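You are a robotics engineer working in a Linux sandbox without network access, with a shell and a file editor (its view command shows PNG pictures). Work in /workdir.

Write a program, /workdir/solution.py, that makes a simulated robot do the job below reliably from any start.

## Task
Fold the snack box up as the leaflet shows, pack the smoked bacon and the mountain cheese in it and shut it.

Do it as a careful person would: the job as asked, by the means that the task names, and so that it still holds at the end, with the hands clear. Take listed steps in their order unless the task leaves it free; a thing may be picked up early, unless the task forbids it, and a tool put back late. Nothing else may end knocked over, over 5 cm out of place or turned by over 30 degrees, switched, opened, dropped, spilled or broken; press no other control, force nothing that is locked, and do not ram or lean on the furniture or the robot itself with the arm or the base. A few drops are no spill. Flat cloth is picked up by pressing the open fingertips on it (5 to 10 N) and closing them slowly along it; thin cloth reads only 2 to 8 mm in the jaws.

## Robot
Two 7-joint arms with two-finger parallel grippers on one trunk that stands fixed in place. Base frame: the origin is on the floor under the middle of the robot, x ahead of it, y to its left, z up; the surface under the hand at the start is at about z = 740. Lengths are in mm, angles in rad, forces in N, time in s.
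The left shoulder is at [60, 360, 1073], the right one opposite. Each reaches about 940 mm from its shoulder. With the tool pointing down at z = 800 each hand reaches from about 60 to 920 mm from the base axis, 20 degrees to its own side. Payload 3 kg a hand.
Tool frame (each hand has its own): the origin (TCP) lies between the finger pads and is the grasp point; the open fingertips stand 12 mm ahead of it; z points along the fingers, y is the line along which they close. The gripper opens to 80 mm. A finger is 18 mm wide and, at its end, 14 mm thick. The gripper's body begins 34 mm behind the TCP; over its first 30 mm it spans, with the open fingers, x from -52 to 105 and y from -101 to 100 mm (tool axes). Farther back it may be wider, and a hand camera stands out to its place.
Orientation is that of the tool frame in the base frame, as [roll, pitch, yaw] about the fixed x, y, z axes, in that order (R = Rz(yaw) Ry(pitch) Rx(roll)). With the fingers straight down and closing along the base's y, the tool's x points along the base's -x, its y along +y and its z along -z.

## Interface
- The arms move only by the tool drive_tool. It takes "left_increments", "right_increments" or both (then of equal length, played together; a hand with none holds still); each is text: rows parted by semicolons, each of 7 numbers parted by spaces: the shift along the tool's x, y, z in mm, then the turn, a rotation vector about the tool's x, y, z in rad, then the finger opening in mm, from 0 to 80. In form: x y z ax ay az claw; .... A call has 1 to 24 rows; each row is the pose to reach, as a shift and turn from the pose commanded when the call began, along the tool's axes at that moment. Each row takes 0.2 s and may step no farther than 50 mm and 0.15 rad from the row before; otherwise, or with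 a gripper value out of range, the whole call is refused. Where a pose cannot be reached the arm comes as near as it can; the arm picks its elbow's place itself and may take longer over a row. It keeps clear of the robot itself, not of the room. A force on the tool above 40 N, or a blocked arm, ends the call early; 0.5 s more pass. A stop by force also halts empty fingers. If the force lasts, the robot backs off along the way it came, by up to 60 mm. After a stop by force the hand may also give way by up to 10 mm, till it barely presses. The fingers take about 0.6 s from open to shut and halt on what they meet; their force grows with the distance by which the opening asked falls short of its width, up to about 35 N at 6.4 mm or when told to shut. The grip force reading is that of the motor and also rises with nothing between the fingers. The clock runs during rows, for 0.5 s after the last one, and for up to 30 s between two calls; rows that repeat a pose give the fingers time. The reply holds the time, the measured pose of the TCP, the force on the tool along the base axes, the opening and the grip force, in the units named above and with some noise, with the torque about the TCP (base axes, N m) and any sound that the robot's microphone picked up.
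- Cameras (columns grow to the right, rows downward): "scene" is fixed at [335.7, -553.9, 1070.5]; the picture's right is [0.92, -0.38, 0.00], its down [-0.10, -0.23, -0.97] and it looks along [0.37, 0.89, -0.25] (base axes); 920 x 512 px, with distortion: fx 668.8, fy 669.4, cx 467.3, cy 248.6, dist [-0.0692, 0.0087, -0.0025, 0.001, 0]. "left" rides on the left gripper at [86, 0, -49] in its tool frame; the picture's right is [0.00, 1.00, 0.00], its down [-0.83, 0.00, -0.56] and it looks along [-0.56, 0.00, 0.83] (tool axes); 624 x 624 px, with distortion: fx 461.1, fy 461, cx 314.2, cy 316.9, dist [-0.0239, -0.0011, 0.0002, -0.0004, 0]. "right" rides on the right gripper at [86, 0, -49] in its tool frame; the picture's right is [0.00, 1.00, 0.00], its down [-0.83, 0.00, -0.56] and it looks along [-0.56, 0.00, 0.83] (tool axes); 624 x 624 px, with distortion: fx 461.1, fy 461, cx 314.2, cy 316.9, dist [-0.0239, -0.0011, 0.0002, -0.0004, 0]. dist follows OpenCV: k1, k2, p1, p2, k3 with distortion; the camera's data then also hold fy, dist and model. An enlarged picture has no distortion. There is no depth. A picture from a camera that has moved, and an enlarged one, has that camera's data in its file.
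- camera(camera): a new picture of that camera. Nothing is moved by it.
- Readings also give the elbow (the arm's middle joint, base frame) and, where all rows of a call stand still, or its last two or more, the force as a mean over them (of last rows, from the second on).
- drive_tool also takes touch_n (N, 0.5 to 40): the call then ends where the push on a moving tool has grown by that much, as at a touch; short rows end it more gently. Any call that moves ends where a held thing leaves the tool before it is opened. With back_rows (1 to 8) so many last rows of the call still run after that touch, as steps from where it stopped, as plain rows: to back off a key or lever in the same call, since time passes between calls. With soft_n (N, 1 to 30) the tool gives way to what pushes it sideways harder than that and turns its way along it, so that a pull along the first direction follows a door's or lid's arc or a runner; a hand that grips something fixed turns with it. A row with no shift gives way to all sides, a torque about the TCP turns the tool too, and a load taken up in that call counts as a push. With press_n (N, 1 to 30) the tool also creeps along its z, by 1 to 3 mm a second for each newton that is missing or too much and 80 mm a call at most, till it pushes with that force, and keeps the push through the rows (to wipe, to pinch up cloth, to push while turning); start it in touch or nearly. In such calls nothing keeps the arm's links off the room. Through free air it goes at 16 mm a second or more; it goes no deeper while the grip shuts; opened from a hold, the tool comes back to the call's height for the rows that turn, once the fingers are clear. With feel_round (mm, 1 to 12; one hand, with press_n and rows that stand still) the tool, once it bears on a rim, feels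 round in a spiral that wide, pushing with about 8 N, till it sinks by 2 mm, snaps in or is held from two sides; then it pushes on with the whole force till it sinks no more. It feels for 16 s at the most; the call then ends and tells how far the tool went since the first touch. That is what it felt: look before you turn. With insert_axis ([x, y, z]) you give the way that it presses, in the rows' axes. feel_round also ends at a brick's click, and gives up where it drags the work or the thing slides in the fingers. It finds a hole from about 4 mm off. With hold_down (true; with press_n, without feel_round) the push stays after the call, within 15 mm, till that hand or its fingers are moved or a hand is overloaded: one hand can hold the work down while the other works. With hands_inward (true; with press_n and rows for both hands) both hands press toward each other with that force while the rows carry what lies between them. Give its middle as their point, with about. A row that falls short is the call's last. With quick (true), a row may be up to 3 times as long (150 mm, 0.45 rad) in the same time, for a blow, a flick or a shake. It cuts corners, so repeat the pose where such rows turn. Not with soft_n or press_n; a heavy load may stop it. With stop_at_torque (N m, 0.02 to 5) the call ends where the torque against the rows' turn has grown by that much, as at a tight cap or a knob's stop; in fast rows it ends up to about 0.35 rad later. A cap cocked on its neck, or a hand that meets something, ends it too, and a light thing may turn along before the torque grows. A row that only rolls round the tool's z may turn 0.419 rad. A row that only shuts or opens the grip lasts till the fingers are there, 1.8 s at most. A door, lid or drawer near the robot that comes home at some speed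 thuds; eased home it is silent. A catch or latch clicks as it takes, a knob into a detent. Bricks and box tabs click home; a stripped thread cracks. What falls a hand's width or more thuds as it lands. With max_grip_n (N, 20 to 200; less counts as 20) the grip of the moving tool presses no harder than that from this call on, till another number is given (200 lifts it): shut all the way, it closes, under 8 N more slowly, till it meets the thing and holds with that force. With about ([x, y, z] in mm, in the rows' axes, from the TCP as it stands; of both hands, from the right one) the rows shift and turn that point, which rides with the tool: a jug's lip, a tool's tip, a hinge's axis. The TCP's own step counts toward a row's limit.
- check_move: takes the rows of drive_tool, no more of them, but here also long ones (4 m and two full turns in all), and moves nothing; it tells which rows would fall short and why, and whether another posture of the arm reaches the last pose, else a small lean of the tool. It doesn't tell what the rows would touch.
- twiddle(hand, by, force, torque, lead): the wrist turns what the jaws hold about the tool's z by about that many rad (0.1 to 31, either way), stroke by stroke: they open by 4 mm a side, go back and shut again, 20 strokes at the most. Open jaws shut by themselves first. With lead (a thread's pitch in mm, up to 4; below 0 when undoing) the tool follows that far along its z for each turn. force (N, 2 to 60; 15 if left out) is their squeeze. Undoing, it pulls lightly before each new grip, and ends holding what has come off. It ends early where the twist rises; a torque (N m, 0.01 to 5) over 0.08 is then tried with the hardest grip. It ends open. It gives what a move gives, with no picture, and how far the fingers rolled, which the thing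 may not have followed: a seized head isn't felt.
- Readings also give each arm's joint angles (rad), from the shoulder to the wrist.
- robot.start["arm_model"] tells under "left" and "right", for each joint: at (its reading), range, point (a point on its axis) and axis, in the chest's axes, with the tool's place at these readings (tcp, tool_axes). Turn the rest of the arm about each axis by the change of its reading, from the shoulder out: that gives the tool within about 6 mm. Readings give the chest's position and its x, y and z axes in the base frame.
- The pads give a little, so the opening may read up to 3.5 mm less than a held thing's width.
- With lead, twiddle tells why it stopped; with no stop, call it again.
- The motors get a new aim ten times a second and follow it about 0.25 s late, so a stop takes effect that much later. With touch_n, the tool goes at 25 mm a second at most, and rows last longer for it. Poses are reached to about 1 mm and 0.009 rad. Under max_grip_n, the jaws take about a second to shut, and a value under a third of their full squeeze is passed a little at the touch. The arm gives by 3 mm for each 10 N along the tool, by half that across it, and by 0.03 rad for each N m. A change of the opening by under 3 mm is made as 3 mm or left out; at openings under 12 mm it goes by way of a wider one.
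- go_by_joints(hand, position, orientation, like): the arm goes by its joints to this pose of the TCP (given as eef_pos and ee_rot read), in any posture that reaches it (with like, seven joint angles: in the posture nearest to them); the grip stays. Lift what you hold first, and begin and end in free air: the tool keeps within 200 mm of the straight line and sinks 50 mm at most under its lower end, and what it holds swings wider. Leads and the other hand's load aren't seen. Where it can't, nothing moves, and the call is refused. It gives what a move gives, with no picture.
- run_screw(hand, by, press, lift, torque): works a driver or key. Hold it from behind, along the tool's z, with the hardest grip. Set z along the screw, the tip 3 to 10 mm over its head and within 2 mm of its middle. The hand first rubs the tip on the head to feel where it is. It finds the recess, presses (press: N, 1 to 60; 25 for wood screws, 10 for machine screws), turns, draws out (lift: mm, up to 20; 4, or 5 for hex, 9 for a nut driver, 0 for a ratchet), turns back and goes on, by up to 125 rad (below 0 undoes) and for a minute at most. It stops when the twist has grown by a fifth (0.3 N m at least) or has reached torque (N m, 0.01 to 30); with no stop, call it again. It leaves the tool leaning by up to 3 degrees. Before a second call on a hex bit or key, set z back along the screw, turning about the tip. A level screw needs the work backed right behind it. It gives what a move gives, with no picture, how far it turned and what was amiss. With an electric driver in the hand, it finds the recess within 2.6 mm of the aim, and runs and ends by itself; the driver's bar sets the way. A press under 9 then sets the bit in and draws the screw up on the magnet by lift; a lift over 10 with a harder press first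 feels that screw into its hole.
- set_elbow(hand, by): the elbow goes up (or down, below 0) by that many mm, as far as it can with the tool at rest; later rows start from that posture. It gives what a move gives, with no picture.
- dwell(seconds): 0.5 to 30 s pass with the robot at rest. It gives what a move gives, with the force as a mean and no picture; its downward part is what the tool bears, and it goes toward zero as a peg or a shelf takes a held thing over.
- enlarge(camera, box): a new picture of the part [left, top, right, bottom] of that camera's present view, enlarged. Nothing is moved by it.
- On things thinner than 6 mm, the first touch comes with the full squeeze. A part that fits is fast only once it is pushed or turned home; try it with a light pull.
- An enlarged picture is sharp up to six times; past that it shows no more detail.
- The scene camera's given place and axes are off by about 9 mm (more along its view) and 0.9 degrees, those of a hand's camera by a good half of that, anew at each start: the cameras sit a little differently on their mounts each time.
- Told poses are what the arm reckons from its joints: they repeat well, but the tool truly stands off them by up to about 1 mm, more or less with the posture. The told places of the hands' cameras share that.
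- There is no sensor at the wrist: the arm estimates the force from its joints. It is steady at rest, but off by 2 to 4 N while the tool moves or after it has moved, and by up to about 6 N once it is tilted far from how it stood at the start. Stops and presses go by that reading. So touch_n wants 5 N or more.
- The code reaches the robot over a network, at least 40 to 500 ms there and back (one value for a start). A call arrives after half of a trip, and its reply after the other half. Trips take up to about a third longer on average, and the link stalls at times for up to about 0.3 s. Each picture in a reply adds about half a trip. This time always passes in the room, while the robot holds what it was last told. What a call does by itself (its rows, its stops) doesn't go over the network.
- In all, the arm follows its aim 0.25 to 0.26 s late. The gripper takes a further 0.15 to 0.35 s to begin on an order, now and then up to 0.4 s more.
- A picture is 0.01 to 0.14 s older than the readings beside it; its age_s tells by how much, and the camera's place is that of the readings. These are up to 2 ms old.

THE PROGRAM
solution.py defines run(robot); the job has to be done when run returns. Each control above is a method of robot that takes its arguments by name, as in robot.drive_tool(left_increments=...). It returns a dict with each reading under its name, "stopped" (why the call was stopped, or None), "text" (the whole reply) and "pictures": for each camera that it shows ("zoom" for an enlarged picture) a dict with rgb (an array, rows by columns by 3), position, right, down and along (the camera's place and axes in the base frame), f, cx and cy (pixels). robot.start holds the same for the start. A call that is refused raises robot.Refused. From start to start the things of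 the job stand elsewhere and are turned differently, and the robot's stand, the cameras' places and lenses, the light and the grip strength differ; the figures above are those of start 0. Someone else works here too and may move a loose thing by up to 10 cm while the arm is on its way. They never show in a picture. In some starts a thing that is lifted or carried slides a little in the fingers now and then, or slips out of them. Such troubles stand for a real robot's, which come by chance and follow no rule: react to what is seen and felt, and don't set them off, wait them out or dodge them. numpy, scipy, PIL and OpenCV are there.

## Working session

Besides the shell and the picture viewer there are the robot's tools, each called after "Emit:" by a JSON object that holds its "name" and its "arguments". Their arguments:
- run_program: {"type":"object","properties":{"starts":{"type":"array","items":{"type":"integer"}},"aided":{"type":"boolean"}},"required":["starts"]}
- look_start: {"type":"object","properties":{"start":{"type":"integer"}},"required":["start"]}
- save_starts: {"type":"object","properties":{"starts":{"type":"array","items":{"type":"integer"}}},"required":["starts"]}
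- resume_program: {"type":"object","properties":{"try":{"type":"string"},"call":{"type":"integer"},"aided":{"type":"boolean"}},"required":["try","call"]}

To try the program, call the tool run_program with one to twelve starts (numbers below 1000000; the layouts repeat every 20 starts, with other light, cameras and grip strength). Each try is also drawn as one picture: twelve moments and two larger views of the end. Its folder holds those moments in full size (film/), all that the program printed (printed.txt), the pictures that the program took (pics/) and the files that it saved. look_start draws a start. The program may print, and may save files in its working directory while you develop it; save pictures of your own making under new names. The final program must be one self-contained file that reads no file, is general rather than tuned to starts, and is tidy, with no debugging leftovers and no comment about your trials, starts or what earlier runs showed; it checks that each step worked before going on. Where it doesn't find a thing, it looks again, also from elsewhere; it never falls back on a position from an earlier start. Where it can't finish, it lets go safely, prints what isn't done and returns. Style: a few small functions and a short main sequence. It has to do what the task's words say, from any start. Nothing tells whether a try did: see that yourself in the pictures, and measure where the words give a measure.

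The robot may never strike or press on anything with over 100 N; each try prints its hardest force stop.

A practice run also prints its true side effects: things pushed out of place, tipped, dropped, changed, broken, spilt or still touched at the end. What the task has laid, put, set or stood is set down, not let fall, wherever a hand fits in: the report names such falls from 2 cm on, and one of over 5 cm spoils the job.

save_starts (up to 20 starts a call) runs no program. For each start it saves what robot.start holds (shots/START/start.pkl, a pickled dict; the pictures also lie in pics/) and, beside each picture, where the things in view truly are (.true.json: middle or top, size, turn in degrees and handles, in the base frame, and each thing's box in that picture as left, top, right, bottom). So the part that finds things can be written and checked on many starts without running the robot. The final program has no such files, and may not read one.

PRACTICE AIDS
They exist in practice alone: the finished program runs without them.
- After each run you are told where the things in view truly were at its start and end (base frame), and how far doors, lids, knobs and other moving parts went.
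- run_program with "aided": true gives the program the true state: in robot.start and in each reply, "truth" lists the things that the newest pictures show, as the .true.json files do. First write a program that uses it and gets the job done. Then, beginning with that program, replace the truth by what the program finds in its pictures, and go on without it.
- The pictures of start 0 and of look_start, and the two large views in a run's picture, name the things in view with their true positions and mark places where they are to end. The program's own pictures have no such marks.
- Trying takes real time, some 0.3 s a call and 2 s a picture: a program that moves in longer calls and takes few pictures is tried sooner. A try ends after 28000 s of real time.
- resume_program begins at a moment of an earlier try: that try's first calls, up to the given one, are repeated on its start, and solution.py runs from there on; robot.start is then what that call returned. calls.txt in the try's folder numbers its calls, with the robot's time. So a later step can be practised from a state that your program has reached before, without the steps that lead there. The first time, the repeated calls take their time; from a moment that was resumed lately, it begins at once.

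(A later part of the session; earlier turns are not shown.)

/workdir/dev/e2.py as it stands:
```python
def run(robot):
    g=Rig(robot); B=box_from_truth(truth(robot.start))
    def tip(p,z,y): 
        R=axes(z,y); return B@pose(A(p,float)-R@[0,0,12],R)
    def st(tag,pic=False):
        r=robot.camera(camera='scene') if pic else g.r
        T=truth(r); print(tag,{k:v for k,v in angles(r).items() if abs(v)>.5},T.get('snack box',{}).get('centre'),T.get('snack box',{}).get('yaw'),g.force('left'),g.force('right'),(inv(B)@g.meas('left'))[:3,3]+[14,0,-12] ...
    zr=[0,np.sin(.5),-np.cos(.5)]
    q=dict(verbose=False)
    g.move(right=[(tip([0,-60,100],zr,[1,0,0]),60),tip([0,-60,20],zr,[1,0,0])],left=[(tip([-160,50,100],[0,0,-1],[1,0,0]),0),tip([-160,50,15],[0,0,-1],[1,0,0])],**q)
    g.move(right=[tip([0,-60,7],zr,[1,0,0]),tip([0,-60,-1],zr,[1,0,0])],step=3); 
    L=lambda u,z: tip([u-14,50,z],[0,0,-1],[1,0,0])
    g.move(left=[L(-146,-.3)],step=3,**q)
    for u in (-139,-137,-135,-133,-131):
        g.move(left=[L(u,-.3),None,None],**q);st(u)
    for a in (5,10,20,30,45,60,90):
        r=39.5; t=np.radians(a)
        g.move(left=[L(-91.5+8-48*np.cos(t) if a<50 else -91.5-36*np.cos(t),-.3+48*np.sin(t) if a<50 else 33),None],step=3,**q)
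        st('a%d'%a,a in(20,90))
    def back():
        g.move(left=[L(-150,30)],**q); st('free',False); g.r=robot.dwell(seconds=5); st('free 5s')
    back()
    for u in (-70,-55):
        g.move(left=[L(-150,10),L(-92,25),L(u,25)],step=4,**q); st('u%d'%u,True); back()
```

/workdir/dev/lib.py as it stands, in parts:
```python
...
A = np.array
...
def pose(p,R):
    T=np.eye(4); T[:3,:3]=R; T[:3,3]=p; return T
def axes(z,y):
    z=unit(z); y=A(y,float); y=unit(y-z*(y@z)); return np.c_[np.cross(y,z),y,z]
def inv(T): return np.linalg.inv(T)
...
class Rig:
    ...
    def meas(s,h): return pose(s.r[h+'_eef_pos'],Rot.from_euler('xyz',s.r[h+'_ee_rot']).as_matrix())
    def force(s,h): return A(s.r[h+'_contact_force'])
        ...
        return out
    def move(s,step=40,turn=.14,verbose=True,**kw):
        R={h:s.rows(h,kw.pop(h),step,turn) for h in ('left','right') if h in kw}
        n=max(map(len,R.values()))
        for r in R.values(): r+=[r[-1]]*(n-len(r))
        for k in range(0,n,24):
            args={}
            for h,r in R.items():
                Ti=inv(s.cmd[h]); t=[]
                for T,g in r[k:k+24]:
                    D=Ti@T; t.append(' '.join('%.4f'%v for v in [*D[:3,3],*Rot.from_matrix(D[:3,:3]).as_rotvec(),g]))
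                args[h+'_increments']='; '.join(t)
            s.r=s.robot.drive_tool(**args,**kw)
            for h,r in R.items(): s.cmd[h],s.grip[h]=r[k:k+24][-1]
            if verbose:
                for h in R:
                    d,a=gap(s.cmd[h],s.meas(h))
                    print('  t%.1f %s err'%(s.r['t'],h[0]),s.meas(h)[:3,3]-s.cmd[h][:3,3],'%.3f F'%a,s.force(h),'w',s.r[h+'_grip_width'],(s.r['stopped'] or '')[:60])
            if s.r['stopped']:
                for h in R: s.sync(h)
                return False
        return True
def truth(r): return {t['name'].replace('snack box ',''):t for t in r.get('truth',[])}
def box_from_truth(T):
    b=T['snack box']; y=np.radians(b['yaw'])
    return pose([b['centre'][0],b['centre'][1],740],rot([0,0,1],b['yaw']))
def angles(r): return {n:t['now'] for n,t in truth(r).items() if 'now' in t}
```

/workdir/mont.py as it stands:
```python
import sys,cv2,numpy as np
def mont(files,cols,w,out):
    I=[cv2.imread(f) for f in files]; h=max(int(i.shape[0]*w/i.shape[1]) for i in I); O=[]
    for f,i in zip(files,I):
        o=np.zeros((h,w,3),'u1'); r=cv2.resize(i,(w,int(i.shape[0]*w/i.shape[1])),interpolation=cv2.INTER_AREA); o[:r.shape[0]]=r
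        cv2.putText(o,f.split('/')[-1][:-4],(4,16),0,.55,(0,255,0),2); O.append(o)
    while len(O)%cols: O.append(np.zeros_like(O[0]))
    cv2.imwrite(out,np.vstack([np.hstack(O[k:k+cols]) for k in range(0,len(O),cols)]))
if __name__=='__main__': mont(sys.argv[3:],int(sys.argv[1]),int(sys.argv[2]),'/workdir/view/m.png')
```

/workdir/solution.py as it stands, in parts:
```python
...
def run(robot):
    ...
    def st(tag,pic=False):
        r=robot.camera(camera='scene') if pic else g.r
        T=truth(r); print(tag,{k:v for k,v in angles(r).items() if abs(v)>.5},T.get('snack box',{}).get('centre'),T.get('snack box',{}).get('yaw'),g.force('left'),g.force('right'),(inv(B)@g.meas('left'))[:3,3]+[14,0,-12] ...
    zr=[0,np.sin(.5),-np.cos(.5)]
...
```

Emit:
{"name": "run_program", "arguments": {"starts": [6], "aided": true}}

```text
start 6: the program ran to its end; ended at 70 s after 29 calls; force stops 0; side effects: snack box is still touched; picture: runs/006_start6/film.png
truly, at the start (base frame, mm): snack box middle [680.0, 127.0, 741.0], turned 0.0 degrees; smoked bacon middle [702.0, -226.0, 757.0], turned -87.0 degrees; snack box inside top [680.0, 129.0, 743.0], turned 0.0 degrees; mountain cheese middle [610.0, -231.0, 757.0], turned -87.0 degrees; snack box left back ear middle [564.0, 247.0, 741.0], turned to 0.0 degrees (shut 90.0, open 0.0); snack box left side middle [565.0, 127.0, 741.0], turned to 0.0 degrees (shut 90.0, open 0.0); snack box back wall middle [680.0, 248.0, 741.0], turned to -0.0 degrees (shut 90.0, open 0.0); snack box left lid wing middle [573.0, 366.0, 741.0], turned to 0.0 degrees (shut 90.0, open 0.0); picnic board middle [656.0, -228.0, 744.0], turned -87.0 degrees; snack box lid middle [679.0, 364.0, 741.0], turned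 to 0.0 degrees (shut 90.0, open 0.0); snack box left front ear middle [566.0, 4.0, 741.0], turned to -0.0 degrees (shut 90.0, open 0.0); snack box inner wall middle [682.0, -48.0, 741.0], turned to 0.0 degrees (shut 90.0, open 0.0); snack box right back ear middle [795.0, 248.0, 741.0], turned to 0.0 degrees (shut 90.0, open 0.0); snack box front wall middle [681.0, 7.0, 741.0], turned to -0.0 degrees (shut 90.0, open 0.0); snack box wall top middle [681.0, -21.0, 741.0], turned to -0.0 degrees (shut 90.0, open 0.0); snack box right side middle [796.0, 128.0, 741.0], turned to 0.0 degrees (shut 90.0, open 0.0)
truly, at the end (base frame, mm): snack box middle [684.0, 127.0, 741.0], turned 0.0 degrees; smoked bacon middle [702.0, -226.0, 757.0], turned -87.0 degrees; snack box inside top [684.0, 129.0, 743.0], turned 0.0 degrees; mountain cheese middle [610.0, -231.0, 757.0], turned -87.0 degrees; snack box front wall middle [684.0, 6.0, 742.0], turned to 0.0 degrees (shut 90.0, open 0.0); snack box left side middle [568.0, 127.0, 741.0], turned to 0.0 degrees (shut 90.0, open 0.0); snack box wall top middle [684.0, -21.0, 742.0], turned to -0.0 degrees (shut 90.0, open 0.0); snack box left back ear middle [569.0, 248.0, 742.0], turned to 0.0 degrees (shut 90.0, open 0.0); snack box inner wall middle [683.0, -48.0, 742.0], turned to -0.0 degrees (shut 90.0, open 0.0); snack box left front ear middle [568.0, 5.0, 742.0], turned to 0.0 degrees (shut 90.0, open 0.0); snack box right front ear middle [799.0, 4.0, 742.0], turned to 0.0 degrees (shut 90.0, open 0.0); snack box right side middle [800.0, 126.0, 742.0], turned to 0.0 degrees (shut 90.0, open 0.0); snack box back wall middle [685.0, 248.0, 741.0], turned to 0.0 degrees (shut 90.0, open 0.0); snack box left lid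 wing middle [579.0, 367.0, 742.0], turned to 0.0 degrees (shut 90.0, open 0.0); snack box right back ear middle [800.0, 247.0, 742.0], turned to 0.0 degrees (shut 90.0, open 0.0); snack box lid middle [685.0, 363.0, 741.0], turned to -0.0 degrees (shut 90.0, open 0.0)
truly, parts that move: snack box left back ear turns from 90 (shut) to 0 (open) degrees: 0 at the start, 0 to 0 on the way, 0 at the end; snack box left side turns from 90 (shut) to 0 (open) degrees: 0 at the start, 0 to 7 on the way, 0 at the end; snack box back wall turns from 90 (shut) to 0 (open) degrees: -0 at the start, -0 to -0 on the way, 0 at the end; snack box left lid wing turns from 90 (shut) to 0 (open) degrees: 0 at the start, 0 to 0 on the way, 0 at the end; snack box lid turns from 90 (shut) to 0 (open) degrees: 0 at the start, 0 to 0 on the way, -0 at the end; snack box left front ear turns from 90 (shut) to 0 (open) degrees: -0 at the start, -0 to -0 on the way, 0 at the end; snack box inner wall turns from 90 (shut) to 0 (open) degrees: 0 at the start, 0 to 0 on the way, -0 at the end; snack box right back ear turns from 90 (shut) to 0 (open) degrees: 0 at the start, 0 to 0 on the way, 0 at the end
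  t6.3 r err [0.9 0.4 8.2] 0.004 F [-3.1 -0.3 17.5] w 60.0 
-139 {} [681.0, 127.0, 741.0] 0.0 [-0.9 -2.2  2. ] [-2.7 -0.1 17.3] [-140.    50.1    0.3]
-137 {} [681.0, 127.0, 741.0] 0.0 [-0.1 -1.6  0.3] [-2.8  0.  17.3] [-138.    49.9    0.6]
-135 {} [681.0, 127.0, 741.0] 0.0 [-2.3 -1.2  1. ] [-1.3 -0.2 16.9] [-137.3   49.8    0.4]
-133 {} [682.0, 127.0, 741.0] 0.0 [-4.6 -1.5  1.8] [-1.  -1.3 18.8] [-135.9   50.3    0.3]
-131 {} [684.0, 127.0, 741.0] 0.0 [-6.8 -0.7  3.3] [ 1.5 -1.2 17.8] [-134.5   50.5    0.5]
a5 {'left side': 2.1} [684.0, 127.0, 741.0] 0.0 [-4.7  0.4 -0.9] [ 1.5 -1.1 18.1] [-134.2   50.5    2.4]
a10 {'left side': 7.0} [684.0, 127.0, 742.0] 0.0 [-3.3 -0.5 -3.7] [ 2.3 -0.9 18.3] [-133.4   50.7    6.3]
a20 {} [684.0, 127.0, 741.0] 0.0 [ 1.3 -0.8 -2.3] [ 2.4 -1.  17.8] [-129.2   50.2   16.6]
a30 {} [684.0, 127.0, 741.0] 0.0 [-0.4 -1.4 -2.5] [ 2.2 -1.  18.2] [-125.7   49.9   23.9]
a45 {} [684.0, 127.0, 741.0] 0.0 [ 0.4 -0.3 -1.5] [ 2.2 -1.1 18.2] [-118.1   50.2   34.2]
a60 {} [684.0, 127.0, 741.0] 0.0 [-0.2 -0.6 -1.1] [ 2.4 -1.  18. ] [-109.9   50.    33.4]
a90 {} [684.0, 127.0, 741.0] 0.0 [ 0.5  0.  -1.3] [ 2.1 -1.1 18.3] [-92.2  50.   33.6]
free {} [684.0, 127.0, 741.0] 0.0 [ 1.6 -1.1 -0.7] [ 2.7 -1.1 17.7] [-151.2   50.1   30. ]
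free 5s {} [684.0, 127.0, 741.0] 0.0 [ 1.7 -1.4 -0.7] [ 2.6 -1.  18.1] [-151.    50.1   30.1]
u-70 {} [684.0, 127.0, 741.0] 0.0 [-1.  -1.2 -1.1] [ 2.1 -1.  18.4] [-71.   49.7  25.3]
free {} [684.0, 127.0, 741.0] 0.0 [ 2.   0.3 -2.1] [ 3.  -0.9 17.6] [-150.6   49.7   31. ]
free 5s {} [684.0, 127.0, 741.0] 0.0 [ 2.   0.1 -1.9] [ 2.6 -1.  18.2] [-150.2   49.6   30.8]
u-55 {} [684.0, 127.0, 741.0] 0.0 [ 0.5 -1.8 -1.8] [ 2.5 -0.7 18.4] [-55.3  49.8  25.7]
free {} [684.0, 127.0, 741.0] 0.0 [ 1.8 -1.3 -1.4] [ 3.6 -0.7 17.1] [-150.6   49.9   30.2]
free 5s {} [684.0, 127.0, 741.0] 0.0 [ 1.5 -1.3 -1.5] [ 2.4 -0.8 18.2] [-150.8   49.8   30.4]
```

```bash
cd /workdir; python3 - <<'E'
s=open('dev/e2.py').read()
s=s.replace("tip([0,-60,-1],zr","tip([0,-60,-4],zr").replace("for u in (-139,-137,-135,-133,-131)","for u in (-137,-130,-123)")
s=s.replace("(5,10,20,30,45,60,90)","(5,10,15,20,30,45,60,90)").replace("-91.5+8-48*np.cos(t) if a<50 else -91.5-36*np.cos(t)","-91.5+16+a*.1-48*np.cos(t) if a<50 else -91.5+6-36*np.cos(t)")
s=s.replace("(-70,-55)","(-60,-45)")
open('dev/e2.py','w').write(s)
E
cat dev/lib.py dev/e2.py > solution.py
```

```text
(no output)
```

Emit:
{"name": "run_program", "arguments": {"starts": [6], "aided": true}}

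```text
start 6: the program ran to its end; ended at 68 s after 28 calls; force stops 0; side effects: snack box is still touched; picture: runs/007_start6/film.png
truly, at the start (base frame, mm): snack box middle [680.0, 127.0, 741.0], turned 0.0 degrees; smoked bacon middle [702.0, -226.0, 757.0], turned -87.0 degrees; snack box inside top [680.0, 129.0, 743.0], turned 0.0 degrees; mountain cheese middle [610.0, -231.0, 757.0], turned -87.0 degrees; snack box left back ear middle [564.0, 247.0, 741.0], turned to 0.0 degrees (shut 90.0, open 0.0); snack box left side middle [565.0, 127.0, 741.0], turned to 0.0 degrees (shut 90.0, open 0.0); snack box back wall middle [680.0, 248.0, 741.0], turned to -0.0 degrees (shut 90.0, open 0.0); snack box left lid wing middle [573.0, 366.0, 741.0], turned to 0.0 degrees (shut 90.0, open 0.0); picnic board middle [656.0, -228.0, 744.0], turned -87.0 degrees; snack box lid middle [679.0, 364.0, 741.0], turned to 0.0 degrees (shut 90.0, open 0.0); snack box left front ear middle [566.0, 4.0, 741.0], turned to -0.0 degrees (shut 90.0, open 0.0); snack box inner wall middle [682.0, -48.0, 741.0], turned to 0.0 degrees (shut 90.0, open 0.0); snack box right back ear middle [795.0, 248.0, 741.0], turned to 0.0 degrees (shut 90.0, open 0.0); snack box front wall middle [681.0, 7.0, 741.0], turned to -0.0 degrees (shut 90.0, open 0.0); snack box wall top middle [681.0, -21.0, 741.0], turned to -0.0 degrees (shut 90.0, open 0.0); snack box right side middle [796.0, 128.0, 741.0], turned to 0.0 degrees (shut 90.0, open 0.0)
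truly, at the end (base frame, mm): snack box middle [692.0, 123.0, 741.0], turned -4.0 degrees; smoked bacon middle [702.0, -226.0, 757.0], turned -87.0 degrees; snack box inside top [692.0, 125.0, 743.0], turned -4.0 degrees; mountain cheese middle [610.0, -231.0, 757.0], turned -87.0 degrees; snack box front wall middle [684.0, 2.0, 742.0], turned to 0.0 degrees (shut 90.0, open 0.0); snack box wall top middle [682.0, -25.0, 742.0], turned to -0.0 degrees (shut 90.0, open 0.0); snack box left side middle [576.0, 130.0, 742.0], turned to 2.1 degrees (shut 90.0, open 0.0); snack box left back ear middle [584.0, 250.0, 742.0], turned to 0.0 degrees (shut 90.0, open 0.0); snack box inner wall middle [680.0, -52.0, 742.0], turned to -0.0 degrees (shut 90.0, open 0.0); snack box left front ear middle [568.0, 8.0, 742.0], turned to 0.0 degrees (shut 90.0, open 0.0); snack box right front ear middle [799.0, -7.0, 742.0], turned to 0.0 degrees (shut 90.0, open 0.0); snack box right side middle [807.0, 116.0, 742.0], turned to 0.0 degrees (shut 90.0, open 0.0); snack box back wall middle [699.0, 244.0, 741.0], turned to 0.0 degrees (shut 90.0, open 0.0); snack box left lid wing middle [601.0, 369.0, 742.0], turned to 0.0 degrees (shut 90.0, open 0.0); snack box right back ear middle [814.0, 236.0, 742.0], turned to 0.0 degrees (shut 90.0, open 0.0); snack box lid middle [707.0, 359.0, 741.0], turned to -0.0 degrees (shut 90.0, open 0.0)
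truly, parts that move: snack box left back ear turns from 90 (shut) to 0 (open) degrees: 0 at the start, 0 to 0 on the way, 0 at the end; snack box left side turns from 90 (shut) to 0 (open) degrees: 0 at the start, 0 to 13.8 on the way, 2.1 at the end; snack box back wall turns from 90 (shut) to 0 (open) degrees: -0 at the start, -0 to -0 on the way, 0 at the end; snack box left lid wing turns from 90 (shut) to 0 (open) degrees: 0 at the start, 0 to 0 on the way, 0 at the end; snack box lid turns from 90 (shut) to 0 (open) degrees: 0 at the start, 0 to 0 on the way, -0 at the end; snack box left front ear turns from 90 (shut) to 0 (open) degrees: -0 at the start, -0 to -0 on the way, 0 at the end; snack box inner wall turns from 90 (shut) to 0 (open) degrees: 0 at the start, 0 to 0 on the way, -0 at the end; snack box right back ear turns from 90 (shut) to 0 (open) degrees: 0 at the start, 0 to 0 on the way, 0 at the end
  t6.5 r err [ 0.8  0.1 11.2] 0.003 F [-6.3 -1.3 23.4] w 60.2 
-137 {} [681.0, 128.0, 741.0] 0.0 [-0.7 -1.1  1.6] [-4.3 -1.4 22.7] [-138.2   50.1    0.3]
-130 {} [684.0, 127.0, 741.0] 0.0 [-8.4  0.5  2.2] [-1.5 -1.4 23.3] [-134.2   50.5    0.4]
-123 {} [688.0, 124.0, 741.0] -2.0 [-12.    3.1   6.1] [ 2.6 -3.1 21.7] [-128.1   51.8    0.6]
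a5 {'left side': 1.6} [689.0, 124.0, 741.0] -2.0 [-8.   2.4 -2.2] [ 2.5 -3.2 21.7] [-127.5   51.9    1.7]
a10 {'left side': 6.5} [689.0, 124.0, 741.0] -2.0 [-7.   2.4 -3.4] [ 2.9 -3.3 21.7] [-126.1   51.9    5.7]
a15 {'left side': 11.0} [689.0, 124.0, 741.0] -2.0 [-7.9  3.5 -4.3] [ 3.2 -3.  21.7] [-125.3   52.     9.6]
a20 {'left side': 13.8} [691.0, 123.0, 742.0] -3.0 [-7.5  3.1 -5.9] [ 4.5 -3.  20.7] [-123.2   52.    12.8]
a30 {'left side': 2.1} [692.0, 123.0, 741.0] -4.0 [-0.5 -0.5 -1.7] [ 4.5 -2.6 20.7] [-114.3   49.6   24. ]
a45 {'left side': 2.1} [692.0, 123.0, 741.0] -4.0 [-0.7 -1.6 -1.2] [ 4.4 -2.7 20.7] [-105.4   49.4   34.4]
a60 {'left side': 2.1} [692.0, 123.0, 741.0] -4.0 [-0.2 -1.3 -0.6] [ 4.4 -2.5 20.5] [-104.3   49.9   33.4]
a90 {'left side': 2.1} [692.0, 123.0, 741.0] -4.0 [-0.5 -0.8 -1.7] [ 4.1 -2.5 20.8] [-86.3  49.5  33.5]
free {'left side': 2.1} [692.0, 123.0, 741.0] -4.0 [ 1.3 -0.2 -1. ] [ 4.7 -2.4 20.4] [-151.    49.7   30.9]
free 5s {'left side': 2.1} [692.0, 123.0, 741.0] -4.0 [ 1.3 -0.1 -1. ] [ 4.3 -2.6 20.8] [-150.8   49.6   30.7]
u-60 {'left side': 2.1} [692.0, 123.0, 741.0] -4.0 [-0.7 -1.3 -0.6] [ 4.1 -2.6 20.7] [-60.7  49.3  25.4]
free {'left side': 2.1} [692.0, 123.0, 741.0] -4.0 [ 1.1 -0.2 -0.7] [ 4.5 -2.3 20.5] [-150.4   50.    30.7]
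free 5s {'left side': 2.1} [692.0, 123.0, 741.0] -4.0 [ 0.8 -0.4 -0.3] [ 4.  -2.3 20.9] [-150.6   49.9   30.9]
u-45 {'left side': 2.1} [692.0, 123.0, 741.0] -4.0 [-0.6 -2.2 -1.6] [ 4.4 -2.1 20.3] [-45.8  49.6  24.8]
free {'left side': 2.1} [692.0, 123.0, 741.0] -4.0 [ 1.1 -1.4 -0.2] [ 3.5 -2.5 21.4] [-150.4   49.8   30.6]
free 5s {'left side': 2.1} [692.0, 123.0, 741.0] -4.0 [ 1.5 -1.2 -0.4] [ 3.4 -2.1 21. ] [-150.6   49.7   30.8]
```

```bash
cd /workdir; cat > dev/e2.py <<'E'
def run(robot):
    g=Rig(robot); B=box_from_truth(truth(robot.start))
    def tip(p,z=[0,0,-1],y=[0,1,0]): 
        R=axes(z,y); return B@pose(A(p,float)-R@[0,0,12],R)
    def st(tag,pic=False):
        r=robot.camera(camera='scene') if pic else g.r
        T=truth(r); print(tag,{k:v for k,v in angles(r).items() if abs(v)>.5},T.get('snack box',{}).get('centre'),T.get('snack box',{}).get('yaw'),g.force('left'),g.force('right'),(inv(B)@g.meas('left'))[:3,3]+[9,0,-12])
    q=dict(verbose=False)
    L=lambda u,z: tip([u-9,0,z])
    g.move(right=[(tip([70,0,100]),60),tip([70,0,20])],left=[(L(-150,100),0),L(-150,15)])
    g.move(right=[tip([70,0,5]),tip([70,0,-7])],step=3); 
    g.move(left=[L(-146,-.3)],step=3,**q)
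    for u in (-137,-130,-123):
        g.move(left=[L(u,-.3),None,None],**q);st(u)
    for a in (10,20,30,45,60):
        r=39.5; t=np.radians(a)
        g.move(left=[L(-91.5+16+a*.05-48*np.cos(t),-.3+48*np.sin(t)),None],step=3,**q)
        st('a%d'%a)
    def back():
        g.move(left=[L(-150,25)],step=8,**q); st('free',False); g.r=robot.dwell(seconds=5); st('free 5s')
    back()
    g.move(left=[L(-150,5)],**q)
    for u in (-90,-80,-70,-55,-55):
        g.move(left=[L(-100,20),L(u,25),None,None],step=4,**q); st('u%d'%u,u==-80); 
        if u==-70: g.r=robot.dwell(seconds=10); st('held 10s')
        back()
E
cat dev/lib.py dev/e2.py > solution.py
```

```text
(no output)
```

Emit:
{"name": "run_program", "arguments": {"starts": [6], "aided": true}}

```text
start 6: the program ran to its end; ended at 99 s after 32 calls; force stops 2, the hardest at 42 N; side effects: none; picture: runs/008_start6/film.png
truly, at the start (base frame, mm): snack box middle [680.0, 127.0, 741.0], turned 0.0 degrees; smoked bacon middle [702.0, -226.0, 757.0], turned -87.0 degrees; snack box inside top [680.0, 129.0, 743.0], turned 0.0 degrees; mountain cheese middle [610.0, -231.0, 757.0], turned -87.0 degrees; snack box left back ear middle [564.0, 247.0, 741.0], turned to 0.0 degrees (shut 90.0, open 0.0); snack box left side middle [565.0, 127.0, 741.0], turned to 0.0 degrees (shut 90.0, open 0.0); snack box back wall middle [680.0, 248.0, 741.0], turned to -0.0 degrees (shut 90.0, open 0.0); snack box left lid wing middle [573.0, 366.0, 741.0], turned to 0.0 degrees (shut 90.0, open 0.0); picnic board middle [656.0, -228.0, 744.0], turned -87.0 degrees; snack box lid middle [679.0, 364.0, 741.0], turned to 0.0 degrees (shut 90.0, open 0.0); snack box left front ear middle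 [566.0, 4.0, 741.0], turned to -0.0 degrees (shut 90.0, open 0.0); snack box inner wall middle [682.0, -48.0, 741.0], turned to 0.0 degrees (shut 90.0, open 0.0); snack box right back ear middle [795.0, 248.0, 741.0], turned to 0.0 degrees (shut 90.0, open 0.0); snack box front wall middle [681.0, 7.0, 741.0], turned to -0.0 degrees (shut 90.0, open 0.0); snack box wall top middle [681.0, -21.0, 741.0], turned to -0.0 degrees (shut 90.0, open 0.0); snack box right side middle [796.0, 128.0, 741.0], turned to 0.0 degrees (shut 90.0, open 0.0)
truly, at the end (base frame, mm): snack box middle [681.0, 127.0, 742.0], turned 0.0 degrees; smoked bacon middle [702.0, -226.0, 757.0], turned -87.0 degrees; snack box inside top [681.0, 129.0, 743.0], turned 0.0 degrees; mountain cheese middle [610.0, -231.0, 757.0], turned -87.0 degrees; snack box right side middle [797.0, 128.0, 742.0], turned to -0.0 degrees (shut 90.0, open 0.0); snack box front wall middle [682.0, 7.0, 742.0], turned to 0.0 degrees (shut 90.0, open 0.0); snack box left side middle [566.0, 126.0, 742.0], turned to -0.0 degrees (shut 90.0, open 0.0); snack box right front ear middle [798.0, 6.0, 742.0], turned to 0.0 degrees (shut 90.0, open 0.0); snack box wall top middle [683.0, -21.0, 742.0], turned to -0.0 degrees (shut 90.0, open 0.0); snack box inner wall middle [683.0, -48.0, 742.0], turned to -0.0 degrees (shut 90.0, open 0.0); snack box left back ear middle [565.0, 247.0, 742.0], turned to 0.0 degrees (shut 90.0, open 0.0); snack box left front ear middle [567.0, 4.0, 742.0], turned to 0.0 degrees (shut 90.0, open 0.0); snack box back wall middle [680.0, 248.0, 742.0], turned to -0.0 degrees (shut 90.0, open 0.0); snack box right back ear middle [796.0, 249.0, 742.0], turned to 0.0 degrees (shut 90.0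, open 0.0); leaflet middle [950.0, 117.0, 873.0], turned -94.0 degrees; snack box left lid wing middle [573.0, 366.0, 742.0], turned to 0.0 degrees (shut 90.0, open 0.0)
truly, parts that move: snack box left back ear turns from 90 (shut) to 0 (open) degrees: 0 at the start, 0 to 0 on the way, 0 at the end; snack box left side turns from 90 (shut) to 0 (open) degrees: 0 at the start, 0 to 0 on the way, -0 at the end; snack box back wall turns from 90 (shut) to 0 (open) degrees: -0 at the start, -0 to -0 on the way, -0 at the end; snack box left lid wing turns from 90 (shut) to 0 (open) degrees: 0 at the start, 0 to 0 on the way, 0 at the end; snack box lid turns from 90 (shut) to 0 (open) degrees: 0 at the start, 0 to 0 on the way, 0 at the end; snack box left front ear turns from 90 (shut) to 0 (open) degrees: -0 at the start, -0 to -0 on the way, 0 at the end; snack box inner wall turns from 90 (shut) to 0 (open) degrees: 0 at the start, 0 to 0 on the way, -0 at the end; snack box right back ear turns from 90 (shut) to 0 (open) degrees: 0 at the start, 0 to 0 on the way, 0 at the end
 r err [-18.3 -39.8 100.4] 0.003 F [1.9 0.1 3.5] w 63.1 
  t6.0 r err [-18.2 -40.1 100.8] 0.002 F [0.1 0.2 3. ] w 60.0 
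-137 {} [681.0, 127.0, 742.0] 0.0 [-0.9 -0.6 -0.2] [-1.1  0.3  4.2] [-137.9   -0.1    0.2]
-130 {} [681.0, 127.0, 742.0] 0.0 [-1.  -0.8 -0.5] [-1.1  0.3  4. ] [-137.9   -0.3    0.2]
-123 {} [681.0, 127.0, 742.0] 0.0 [-1.  -0.8 -0.6] [-1.   0.3  4.1] [-137.9   -0.3    0.2]
a10 {} [681.0, 127.0, 742.0] 0.0 [-1.  -0.8 -0.7] [-1.1  0.4  4. ] [-137.9   -0.3    0.2]
a20 {} [681.0, 127.0, 742.0] 0.0 [-0.9 -0.9 -0.7] [-1.   0.3  4.1] [-137.9   -0.3    0.2]
a30 {} [681.0, 127.0, 742.0] 0.0 [-0.9 -0.9 -0.7] [-1.1  0.3  4.2] [-137.9   -0.3    0.2]
a45 {} [681.0, 127.0, 742.0] 0.0 [-1.  -0.9 -0.7] [-1.1  0.3  4.1] [-137.9   -0.3    0.2]
a60 {} [681.0, 127.0, 742.0] 0.0 [-1.  -0.9 -0.8] [-1.1  0.2  4.2] [-137.9   -0.3    0.2]
free {} [681.0, 127.0, 742.0] 0.0 [ 1.3 -0.7 -0.5] [-0.2  0.2  3.6] [-174.5    0.4    0.8]
free 5s {} [681.0, 127.0, 742.0] 0.0 [ 1.2 -0.7 -1.1] [0.  0.3 3.6] [-174.2    0.2    0.7]
u-90 {} [681.0, 127.0, 742.0] 0.0 [ 0.9  0.  -1.6] [-0.2 -0.6  3.2] [-142.5   -0.5    7.2]
free {} [681.0, 127.0, 742.0] 0.0 [ 1.8 -1.  -1. ] [ 0.  -0.5  3.2] [-201.9   -0.1    7.1]
free 5s {} [681.0, 127.0, 742.0] 0.0 [ 1.7 -0.9 -1.1] [ 0.  -0.5  3.2] [-201.9   -0.2    6.9]
u-80 {} [681.0, 127.0, 742.0] 0.0 [-0.3 -1.7 -0.3] [-0.8 -0.3  2.5] [-140.6    0.3    4.4]
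free {} [681.0, 127.0, 742.0] 0.0 [ 1.6 -1.4 -0.7] [-1.  -0.2  2.2] [-210.8    0.1    5.1]
free 5s {} [681.0, 127.0, 742.0] 0.0 [ 1.5 -1.4 -0.6] [-0.9  0.   2.3] [-210.6    0.1    5. ]
u-70 {} [681.0, 127.0, 742.0] 0.0 [-0.5 -1.1 -1.9] [-0.4  0.   1.6] [-139.5   -0.1    3.7]
held 10s {} [681.0, 127.0, 742.0] 0.0 [-0.6 -1.2 -1.8] [-0.5  0.   1.6] [-139.5   -0.1    3.7]
free {} [681.0, 127.0, 742.0] 0.0 [ 1.2 -1.5 -0.1] [-0.3  0.3  1.4] [-219.7   -0.5    3. ]
free 5s {} [681.0, 127.0, 742.0] 0.0 [ 1.1 -1.5 -0.2] [-0.3  0.2  1.3] [-219.5   -0.4    3. ]
u-55 {} [681.0, 127.0, 742.0] 0.0 [-0.1 -2.  -0.2] [-0.5  0.4  1.1] [-182.7    0.2    0.2]
free {} [681.0, 127.0, 742.0] 0.0 [-0.9 -1.  -1.6] [-0.6  0.4  1.1] [-153.7   -0.6   22.3]
free 5s {} [681.0, 127.0, 742.0] 0.0 [-0.7 -0.9 -1.6] [-0.7  0.5  1.2] [-153.8   -0.6   22.2]
u-55 {} [681.0, 127.0, 742.0] 0.0 [-0.9 -1.  -1.5] [-0.8  0.4  1.1] [-153.8   -0.6   22.2]
free {} [681.0, 127.0, 742.0] 0.0 [ 1.3 -0.3 -0.4] [-0.5  0.3  1.4] [-248.6   -0.8   22. ]
free 5s {} [681.0, 127.0, 742.0] 0.0 [ 1.2 -0.3 -0.5] [-0.5  0.3  1.4] [-248.5   -0.9   21.9]
```

```bash
cd /workdir; head -c 600 runs/008_start6/printed.txt; python3 mont.py 3 620 runs/008_start6/film/{01,07,11}*.png
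```

```text
  t3.3 l err [-0.4 -0.1  0.2] 0.004 F [ 0.7 -1.6 -0.2] w 0.0 
  t3.3 r err [-18.3 -39.8 100.4] 0.003 F [1.9 0.1 3.5] w 63.1 
  t6.0 r err [-18.2 -40.1 100.8] 0.002 F [0.1 0.2 3. ] w 60.0 
-137 {} [681.0, 127.0, 742.0] 0.0 [-0.9 -0.6 -0.2] [-1.1  0.3  4.2] [-137.9   -0.1    0.2]
-130 {} [681.0, 127.0, 742.0] 0.0 [-1.  -0.8 -0.5] [-1.1  0.3  4. ] [-137.9   -0.3    0.2]
-123 {} [681.0, 127.0, 742.0] 0.0 [-1.  -0.8 -0.6] [-1.   0.3  4.1] [-137.9   -0.3    0.2]
a10 {} [681.0, 127.0, 742.0] 0.0 [-1.  -0.8 -0.7] [-1.1  0.4  4. ] [-137.9   -0.3    0.2]
a20 {} [681.0, 127.0, 742.0] 0.0 [-0.9 -0.9 -0.7]
```

View /workdir/view/m.png

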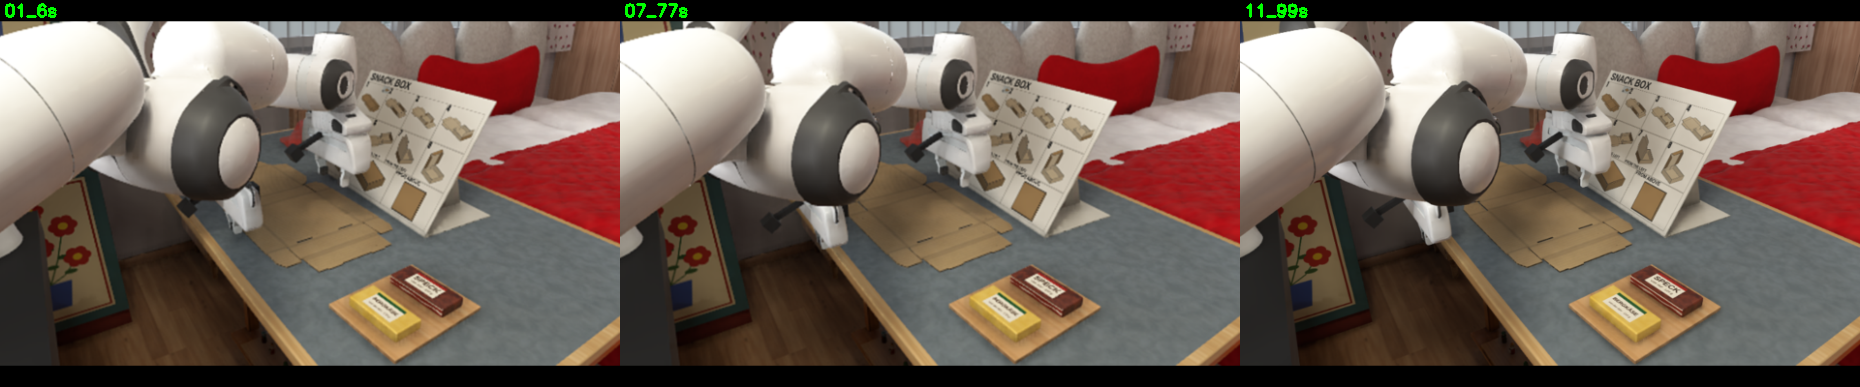

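```bash
cd /workdir; python3 - <<'E'
s=open('dev/lib.py').read()
s=s.replace("""            if s.r['stopped']:
""","""            odd=[l for l in s.r['text'].split('\\n') if not l.startswith(('t:','left_','right_','chest','left joints allow','right joints allow','stopped'))]
            if odd: print('  !!',odd)
            if any('out of reach' in l or 'short' in l for l in odd): raise Exception('short')
            if s.r['stopped']:
""")
s=s.replace("    def move(s,","""    def check(s,**kw):
        args={}
        for h,way in kw.items():
            Ti=inv(s.cmd[h]); args[h+'_increments']='; '.join(' '.join('%.4f'%v for v in [*(Ti@T)[:3,3],*Rot.from_matrix((Ti@T)[:3,:3]).as_rotvec(),s.grip[h]]) for T in way)
        return s.robot.check_move(**args)
    def move(s,""")
open('dev/lib.py','w').write(s)
s=open('dev/e2.py').read()
s=s.replace("""    g.move(right=[(tip([70,0,100]),60),tip([70,0,20])],left=[(L(-150,100),0),L(-150,15)])
    g.move(right=[tip([70,0,5]),tip([70,0,-7])],step=3); 
""","""    zr=[0,np.sin(.6),-np.cos(.6)]; H=lambda z: tip([10,-25,z],zr,[1,0,0])
    c=g.check(right=[tip([70,0,100]),tip([70,0,20])],left=[L(-150,100),L(-150,15)]); print(c['text'],c.keys())
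    g.move(right=[(H(100),80),H(20)],left=[(L(-150,100),0),L(-150,15)])
    g.move(right=[H(7),H(-3)],step=3); 
""").replace("tip([u-9,0,z])","tip([u-14,15,z],y=[1,0,0])").replace("[9,0,-12]","[14,0,-12]")
open('dev/e2.py','w').write(s)
E
cat dev/lib.py dev/e2.py > solution.py
```

```text
(no output)
```

Emit:
{"name": "run_program", "arguments": {"starts": [6], "aided": true}}

```text
start 6: the program crashed; ended at 89 s after 27 calls; force stops 1, the hardest at 40 N; side effects: snack box is still touched; snack box left side is still touched; picture: runs/009_start6/film.png
truly, at the start (base frame, mm): snack box middle [680.0, 127.0, 741.0], turned 0.0 degrees; smoked bacon middle [702.0, -226.0, 757.0], turned -87.0 degrees; snack box inside top [680.0, 129.0, 743.0], turned 0.0 degrees; mountain cheese middle [610.0, -231.0, 757.0], turned -87.0 degrees; snack box left back ear middle [564.0, 247.0, 741.0], turned to 0.0 degrees (shut 90.0, open 0.0); snack box left side middle [565.0, 127.0, 741.0], turned to 0.0 degrees (shut 90.0, open 0.0); snack box back wall middle [680.0, 248.0, 741.0], turned to -0.0 degrees (shut 90.0, open 0.0); snack box left lid wing middle [573.0, 366.0, 741.0], turned to 0.0 degrees (shut 90.0, open 0.0); picnic board middle [656.0, -228.0, 744.0], turned -87.0 degrees; snack box lid middle [679.0, 364.0, 741.0], turned to 0.0 degrees (shut 90.0, open 0.0); snack box left front ear middle [566.0, 4.0, 741.0], turned to -0.0 degrees (shut 90.0, open 0.0); snack box inner wall middle [682.0, -48.0, 741.0], turned to 0.0 degrees (shut 90.0, open 0.0); snack box right back ear middle [795.0, 248.0, 741.0], turned to 0.0 degrees (shut 90.0, open 0.0); snack box front wall middle [681.0, 7.0, 741.0], turned to -0.0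 degrees (shut 90.0, open 0.0); snack box wall top middle [681.0, -21.0, 741.0], turned to -0.0 degrees (shut 90.0, open 0.0); snack box right side middle [796.0, 128.0, 741.0], turned to 0.0 degrees (shut 90.0, open 0.0)
truly, at the end (base frame, mm): snack box middle [737.0, 119.0, 741.0], turned -6.0 degrees; smoked bacon middle [702.0, -226.0, 757.0], turned -87.0 degrees; snack box inside top [737.0, 121.0, 743.0], turned -6.0 degrees; mountain cheese middle [610.0, -231.0, 757.0], turned -87.0 degrees; snack box left side middle [626.0, 130.0, 754.0], turned to 31.9 degrees (shut 90.0, open 0.0); snack box front wall middle [725.0, -1.0, 742.0], turned to 0.0 degrees (shut 90.0, open 0.0); snack box left front ear middle [613.0, 8.0, 754.0], turned to 0.0 degrees (shut 90.0, open 0.0); snack box left back ear middle [638.0, 250.0, 754.0], turned to 0.0 degrees (shut 90.0, open 0.0); snack box wall top middle [722.0, -28.0, 742.0], turned to -0.0 degrees (shut 90.0, open 0.0); snack box inner wall middle [720.0, -55.0, 742.0], turned to 0.0 degrees (shut 90.0, open 0.0); snack box right side middle [852.0, 107.0, 742.0], turned to 0.2 degrees (shut 90.0, open 0.0); snack box back wall middle [749.0, 239.0, 741.0], turned to 0.0 degrees (shut 90.0, open 0.0); snack box right front ear middle [840.0, -14.0, 742.0], turned to 0.2 degrees (shut 90.0, open 0.0); snack box right back ear middle [864.0, 227.0, 742.0], turned to 0.0 degrees (shut 90.0, open 0.0); snack box left lid wing middle [656.0, 368.0, 742.0], turned to 0.0 degrees (shut 90.0, open 0.0); snack box lid middle [761.0, 354.0, 741.0], turned to -0.0 degrees (shut 90.0, open 0.0)
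truly, parts that move: snack box left back ear turns from 90 (shut) to 0 (open) degrees: 0 at the start, 0 to 0 on the way, 0 at the end; snack box left side turns from 90 (shut) to 0 (open) degrees: 0 at the start, 0 to 65.7 on the way, 31.9 at the end; snack box back wall turns from 90 (shut) to 0 (open) degrees: -0 at the start, -0 to -0 on the way, 0 at the end; snack box left lid wing turns from 90 (shut) to 0 (open) degrees: 0 at the start, 0 to 0 on the way, 0 at the end; snack box lid turns from 90 (shut) to 0 (open) degrees: 0 at the start, 0 to 0 on the way, -0 at the end; snack box left front ear turns from 90 (shut) to 0 (open) degrees: -0 at the start, -0 to -0 on the way, 0 at the end; snack box inner wall turns from 90 (shut) to 0 (open) degrees: 0 at the start, 0 to 0 on the way, 0 at the end; snack box right back ear turns from 90 (shut) to 0 (open) degrees: 0 at the start, 0 to 0 on the way, 0 at the end
0.7   1.4  -0.3] [ 5.5 -3.  20.7] [-111.9   15.9   32.6]
a60 {'left side': 61.0} [693.0, 124.0, 741.0] -2.0 [-8.1  0.   3.9] [ 5.7 -2.9 20.6] [-99.6  15.4  43. ]
free {'left side': 28.6} [693.0, 124.0, 741.0] -2.0 [ 1.9  0.3 -0.3] [ 5.  -3.  20.6] [-150.    14.2   25.6]
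free 5s {'left side': 28.6} [693.0, 124.0, 741.0] -2.0 [ 1.7  0.2 -0.5] [ 4.5 -3.1 21.2] [-150.2   14.5   25.6]
u-90 {'left side': 65.7} [698.0, 122.0, 741.0] -4.0 [-7.5 -1.2  6. ] [ 5.  -3.7 19.6] [-92.3  14.2  27.3]
free {'left side': 32.3} [698.0, 122.0, 741.0] -4.0 [ 1.3 -0.9 -1.2] [ 4.2 -4.  20. ] [-150.8   14.7   25.4]
free 5s {'left side': 32.3} [698.0, 122.0, 741.0] -4.0 [ 1.5 -0.9 -1.2] [ 3.9 -3.9 20.1] [-150.5   14.7   25.4]
  !! ['stops so far: 1, the hardest at 40 N']
u-80 {'left side': 32.0} [709.0, 118.0, 741.0] -6.0 [-0.3  0.   0.8] [ 2.  -1.   4.1] [-101.2   16.7   23.1]
  !! ['stops so far: 1, the hardest at 40 N']
free {'left side': 32.0} [709.0, 119.0, 741.0] -6.0 [ 1.  -1.6 -1.7] [ 0.9 -0.6  5.1] [-150.8   13.9   24.6]
free 5s {'left side': 32.0} [709.0, 119.0, 741.0] -6.0 [ 0.9 -1.4 -2. ] [ 0.6 -1.   5.6] [-150.5   13.7   24.8]
  !! ['stops so far: 1, the hardest at 40 N']
u-70 {'left side': 38.3} [734.0, 118.0, 741.0] -5.0 [-10.4  -1.6  -0.7] [7.6 2.1 5.5] [-73.6  12.7  23.8]
held 10s {'left side': 38.3} [734.0, 118.0, 741.0] -5.0 [-10.2  -1.5  -0.5] [7.7 2.1 5.4] [-73.6  12.8  23.8]
  !! ['stops so far: 1, the hardest at 40 N']
free {'left side': 32.4} [732.0, 120.0, 741.0] -6.0 [ 2.4 -1.  -1.8] [0.5 0.9 6.4] [-149.9   14.7   25. ]
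free 5s {'left side': 32.4} [732.0, 120.0, 741.0] -6.0 [ 2.5 -1.2 -1.8] [0.4 0.9 6.7] [-149.8   14.6   25. ]
  !! ['left hand out of reach, approached as far as the arm can: row 22 (row 22: the arm would meet the other arm; short by 4.0 mm and 0.0 rad)', 'stops so far: 1, the hardest at 40 N']
Traceback (most recent call last):
  File "solution.py", line 93, in run
    g.move(left=[L(-100,20),L(u,25),None,None],step=4,**q); st('u%d'%u,u==-80);
    ~~~~~~^^^^^^^^^^^^^^^^^^^^^^^^^^^^^^^^^^^^^^^^^^^^^^^^
  File "solution.py", line 58, in move
    if any('out of reach' in l or 'short' in l for l in odd): raise Exception('short')
                                                              ^^^^^^^^^^^^^^^^^^^^^^^^
Exception: short
```

```bash
cd /workdir; head -c 2000 runs/009_start6/printed.txt; python3 mont.py 2 900 $(ls runs/009_start6/pics/0*scene.png | tail -1) runs/009_start6/film/03*.png
```

```text
right hand would fall short: row 1, 2 (row 1: the arm is stretched; short by 49.0 mm and 0.0 rad; no clear posture reaches the last pose from here) dict_keys(['stopped', 'text', 'right hand would fall short', 'truth', 'pictures'])
  t4.2 l err [-0.5  0.5 -0.1] 0.003 F [ 0.8 -0.8 -0.1] w 0.0 
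  t4.2 r err [ 0.4 -0.3 -0.3] 0.005 F [0.2 0.2 1.2] w 80.1 
  t7.0 r err [ 1.2 -0.1 10.8] 0.002 F [-6.3 -4.1 21.7] w 80.1 
-137 {} [681.0, 128.0, 741.0] 0.0 [-1.1 -1.9  1.6] [-5.6 -3.9 21.7] [-137.9   14.6    0.7]
-130 {} [684.0, 127.0, 741.0] 0.0 [-9.8 -0.4  3.6] [ 0.8 -2.4 20.1] [-133.8   14.6    0.4]
-123 {} [688.0, 126.0, 741.0] -1.0 [-18.    0.7   8.2] [ 4.9 -2.2 18.6] [-129.7   15.4    0.3]
a10 {'left side': 6.2} [689.0, 125.0, 741.0] -1.0 [-8.6 -0.2 -2.7] [ 5.9 -2.5 19.9] [-127.7   15.6    5.4]
a20 {'left side': 14.8} [691.0, 125.0, 741.0] -2.0 [-8.2  0.9 -4.8] [ 5.5 -2.4 19.7] [-125.    15.9   12.6]
a30 {'left side': 25.5} [693.0, 124.0, 741.0] -2.0 [-8.3  2.7 -3.5] [ 5.1 -3.2 20.9] [-119.6   15.9   22.1]
a45 {'left side': 41.4} [693.0, 124.0, 741.0] -2.0 [-10.7   1.4  -0.3] [ 5.5 -3.  20.7] [-111.9   15.9   32.6]
a60 {'left side': 61.0} [693.0, 124.0, 741.0] -2.0 [-8.1  0.   3.9] [ 5.7 -2.9 20.6] [-99.6  15.4  43. ]
free {'left side': 28.6} [693.0, 124.0, 741.0] -2.0 [ 1.9  0.3 -0.3] [ 5.  -3.  20.6] [-150.    14.2   25.6]
free 5s {'left side': 28.6} [693.0, 124.0, 741.0] -2.0 [ 1.7  0.2 -0.5] [ 4.5 -3.1 21.2] [-150.2   14.5   25.6]
u-90 {'left side': 65.7} [698.0, 122.0, 741.0] -4.0 [-7.5 -1.2  6. ] [ 5.  -3.7 19.6] [-92.3  14.2  27.3]
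free {'left side': 32.3} [698.0, 122.0, 741.0] -4.0 [ 1.3 -0.9 -1.2] [ 4.2 -4.  20. ] [-150.8   14.7   25.4]
free 5s {'left side': 32.3} [698.0, 122.0, 741.0] -4.0 [ 1.5 -0.9 -1.2] [ 3.9 -3.9 20.1] [-150.5   14.7   25.4]
  !! ['stops so far: 1, the hardest at 40 N']
u-80 {'left side': 32.0} [709.0, 118.0, 741.0] -6.0 [-0.3  0.   0.8] [ 2.  -1.   4.1] [-101.2   16.7   23.1]
  !! ['stops so far: 1, the hardest at 40 N']
free {'left side': 
```

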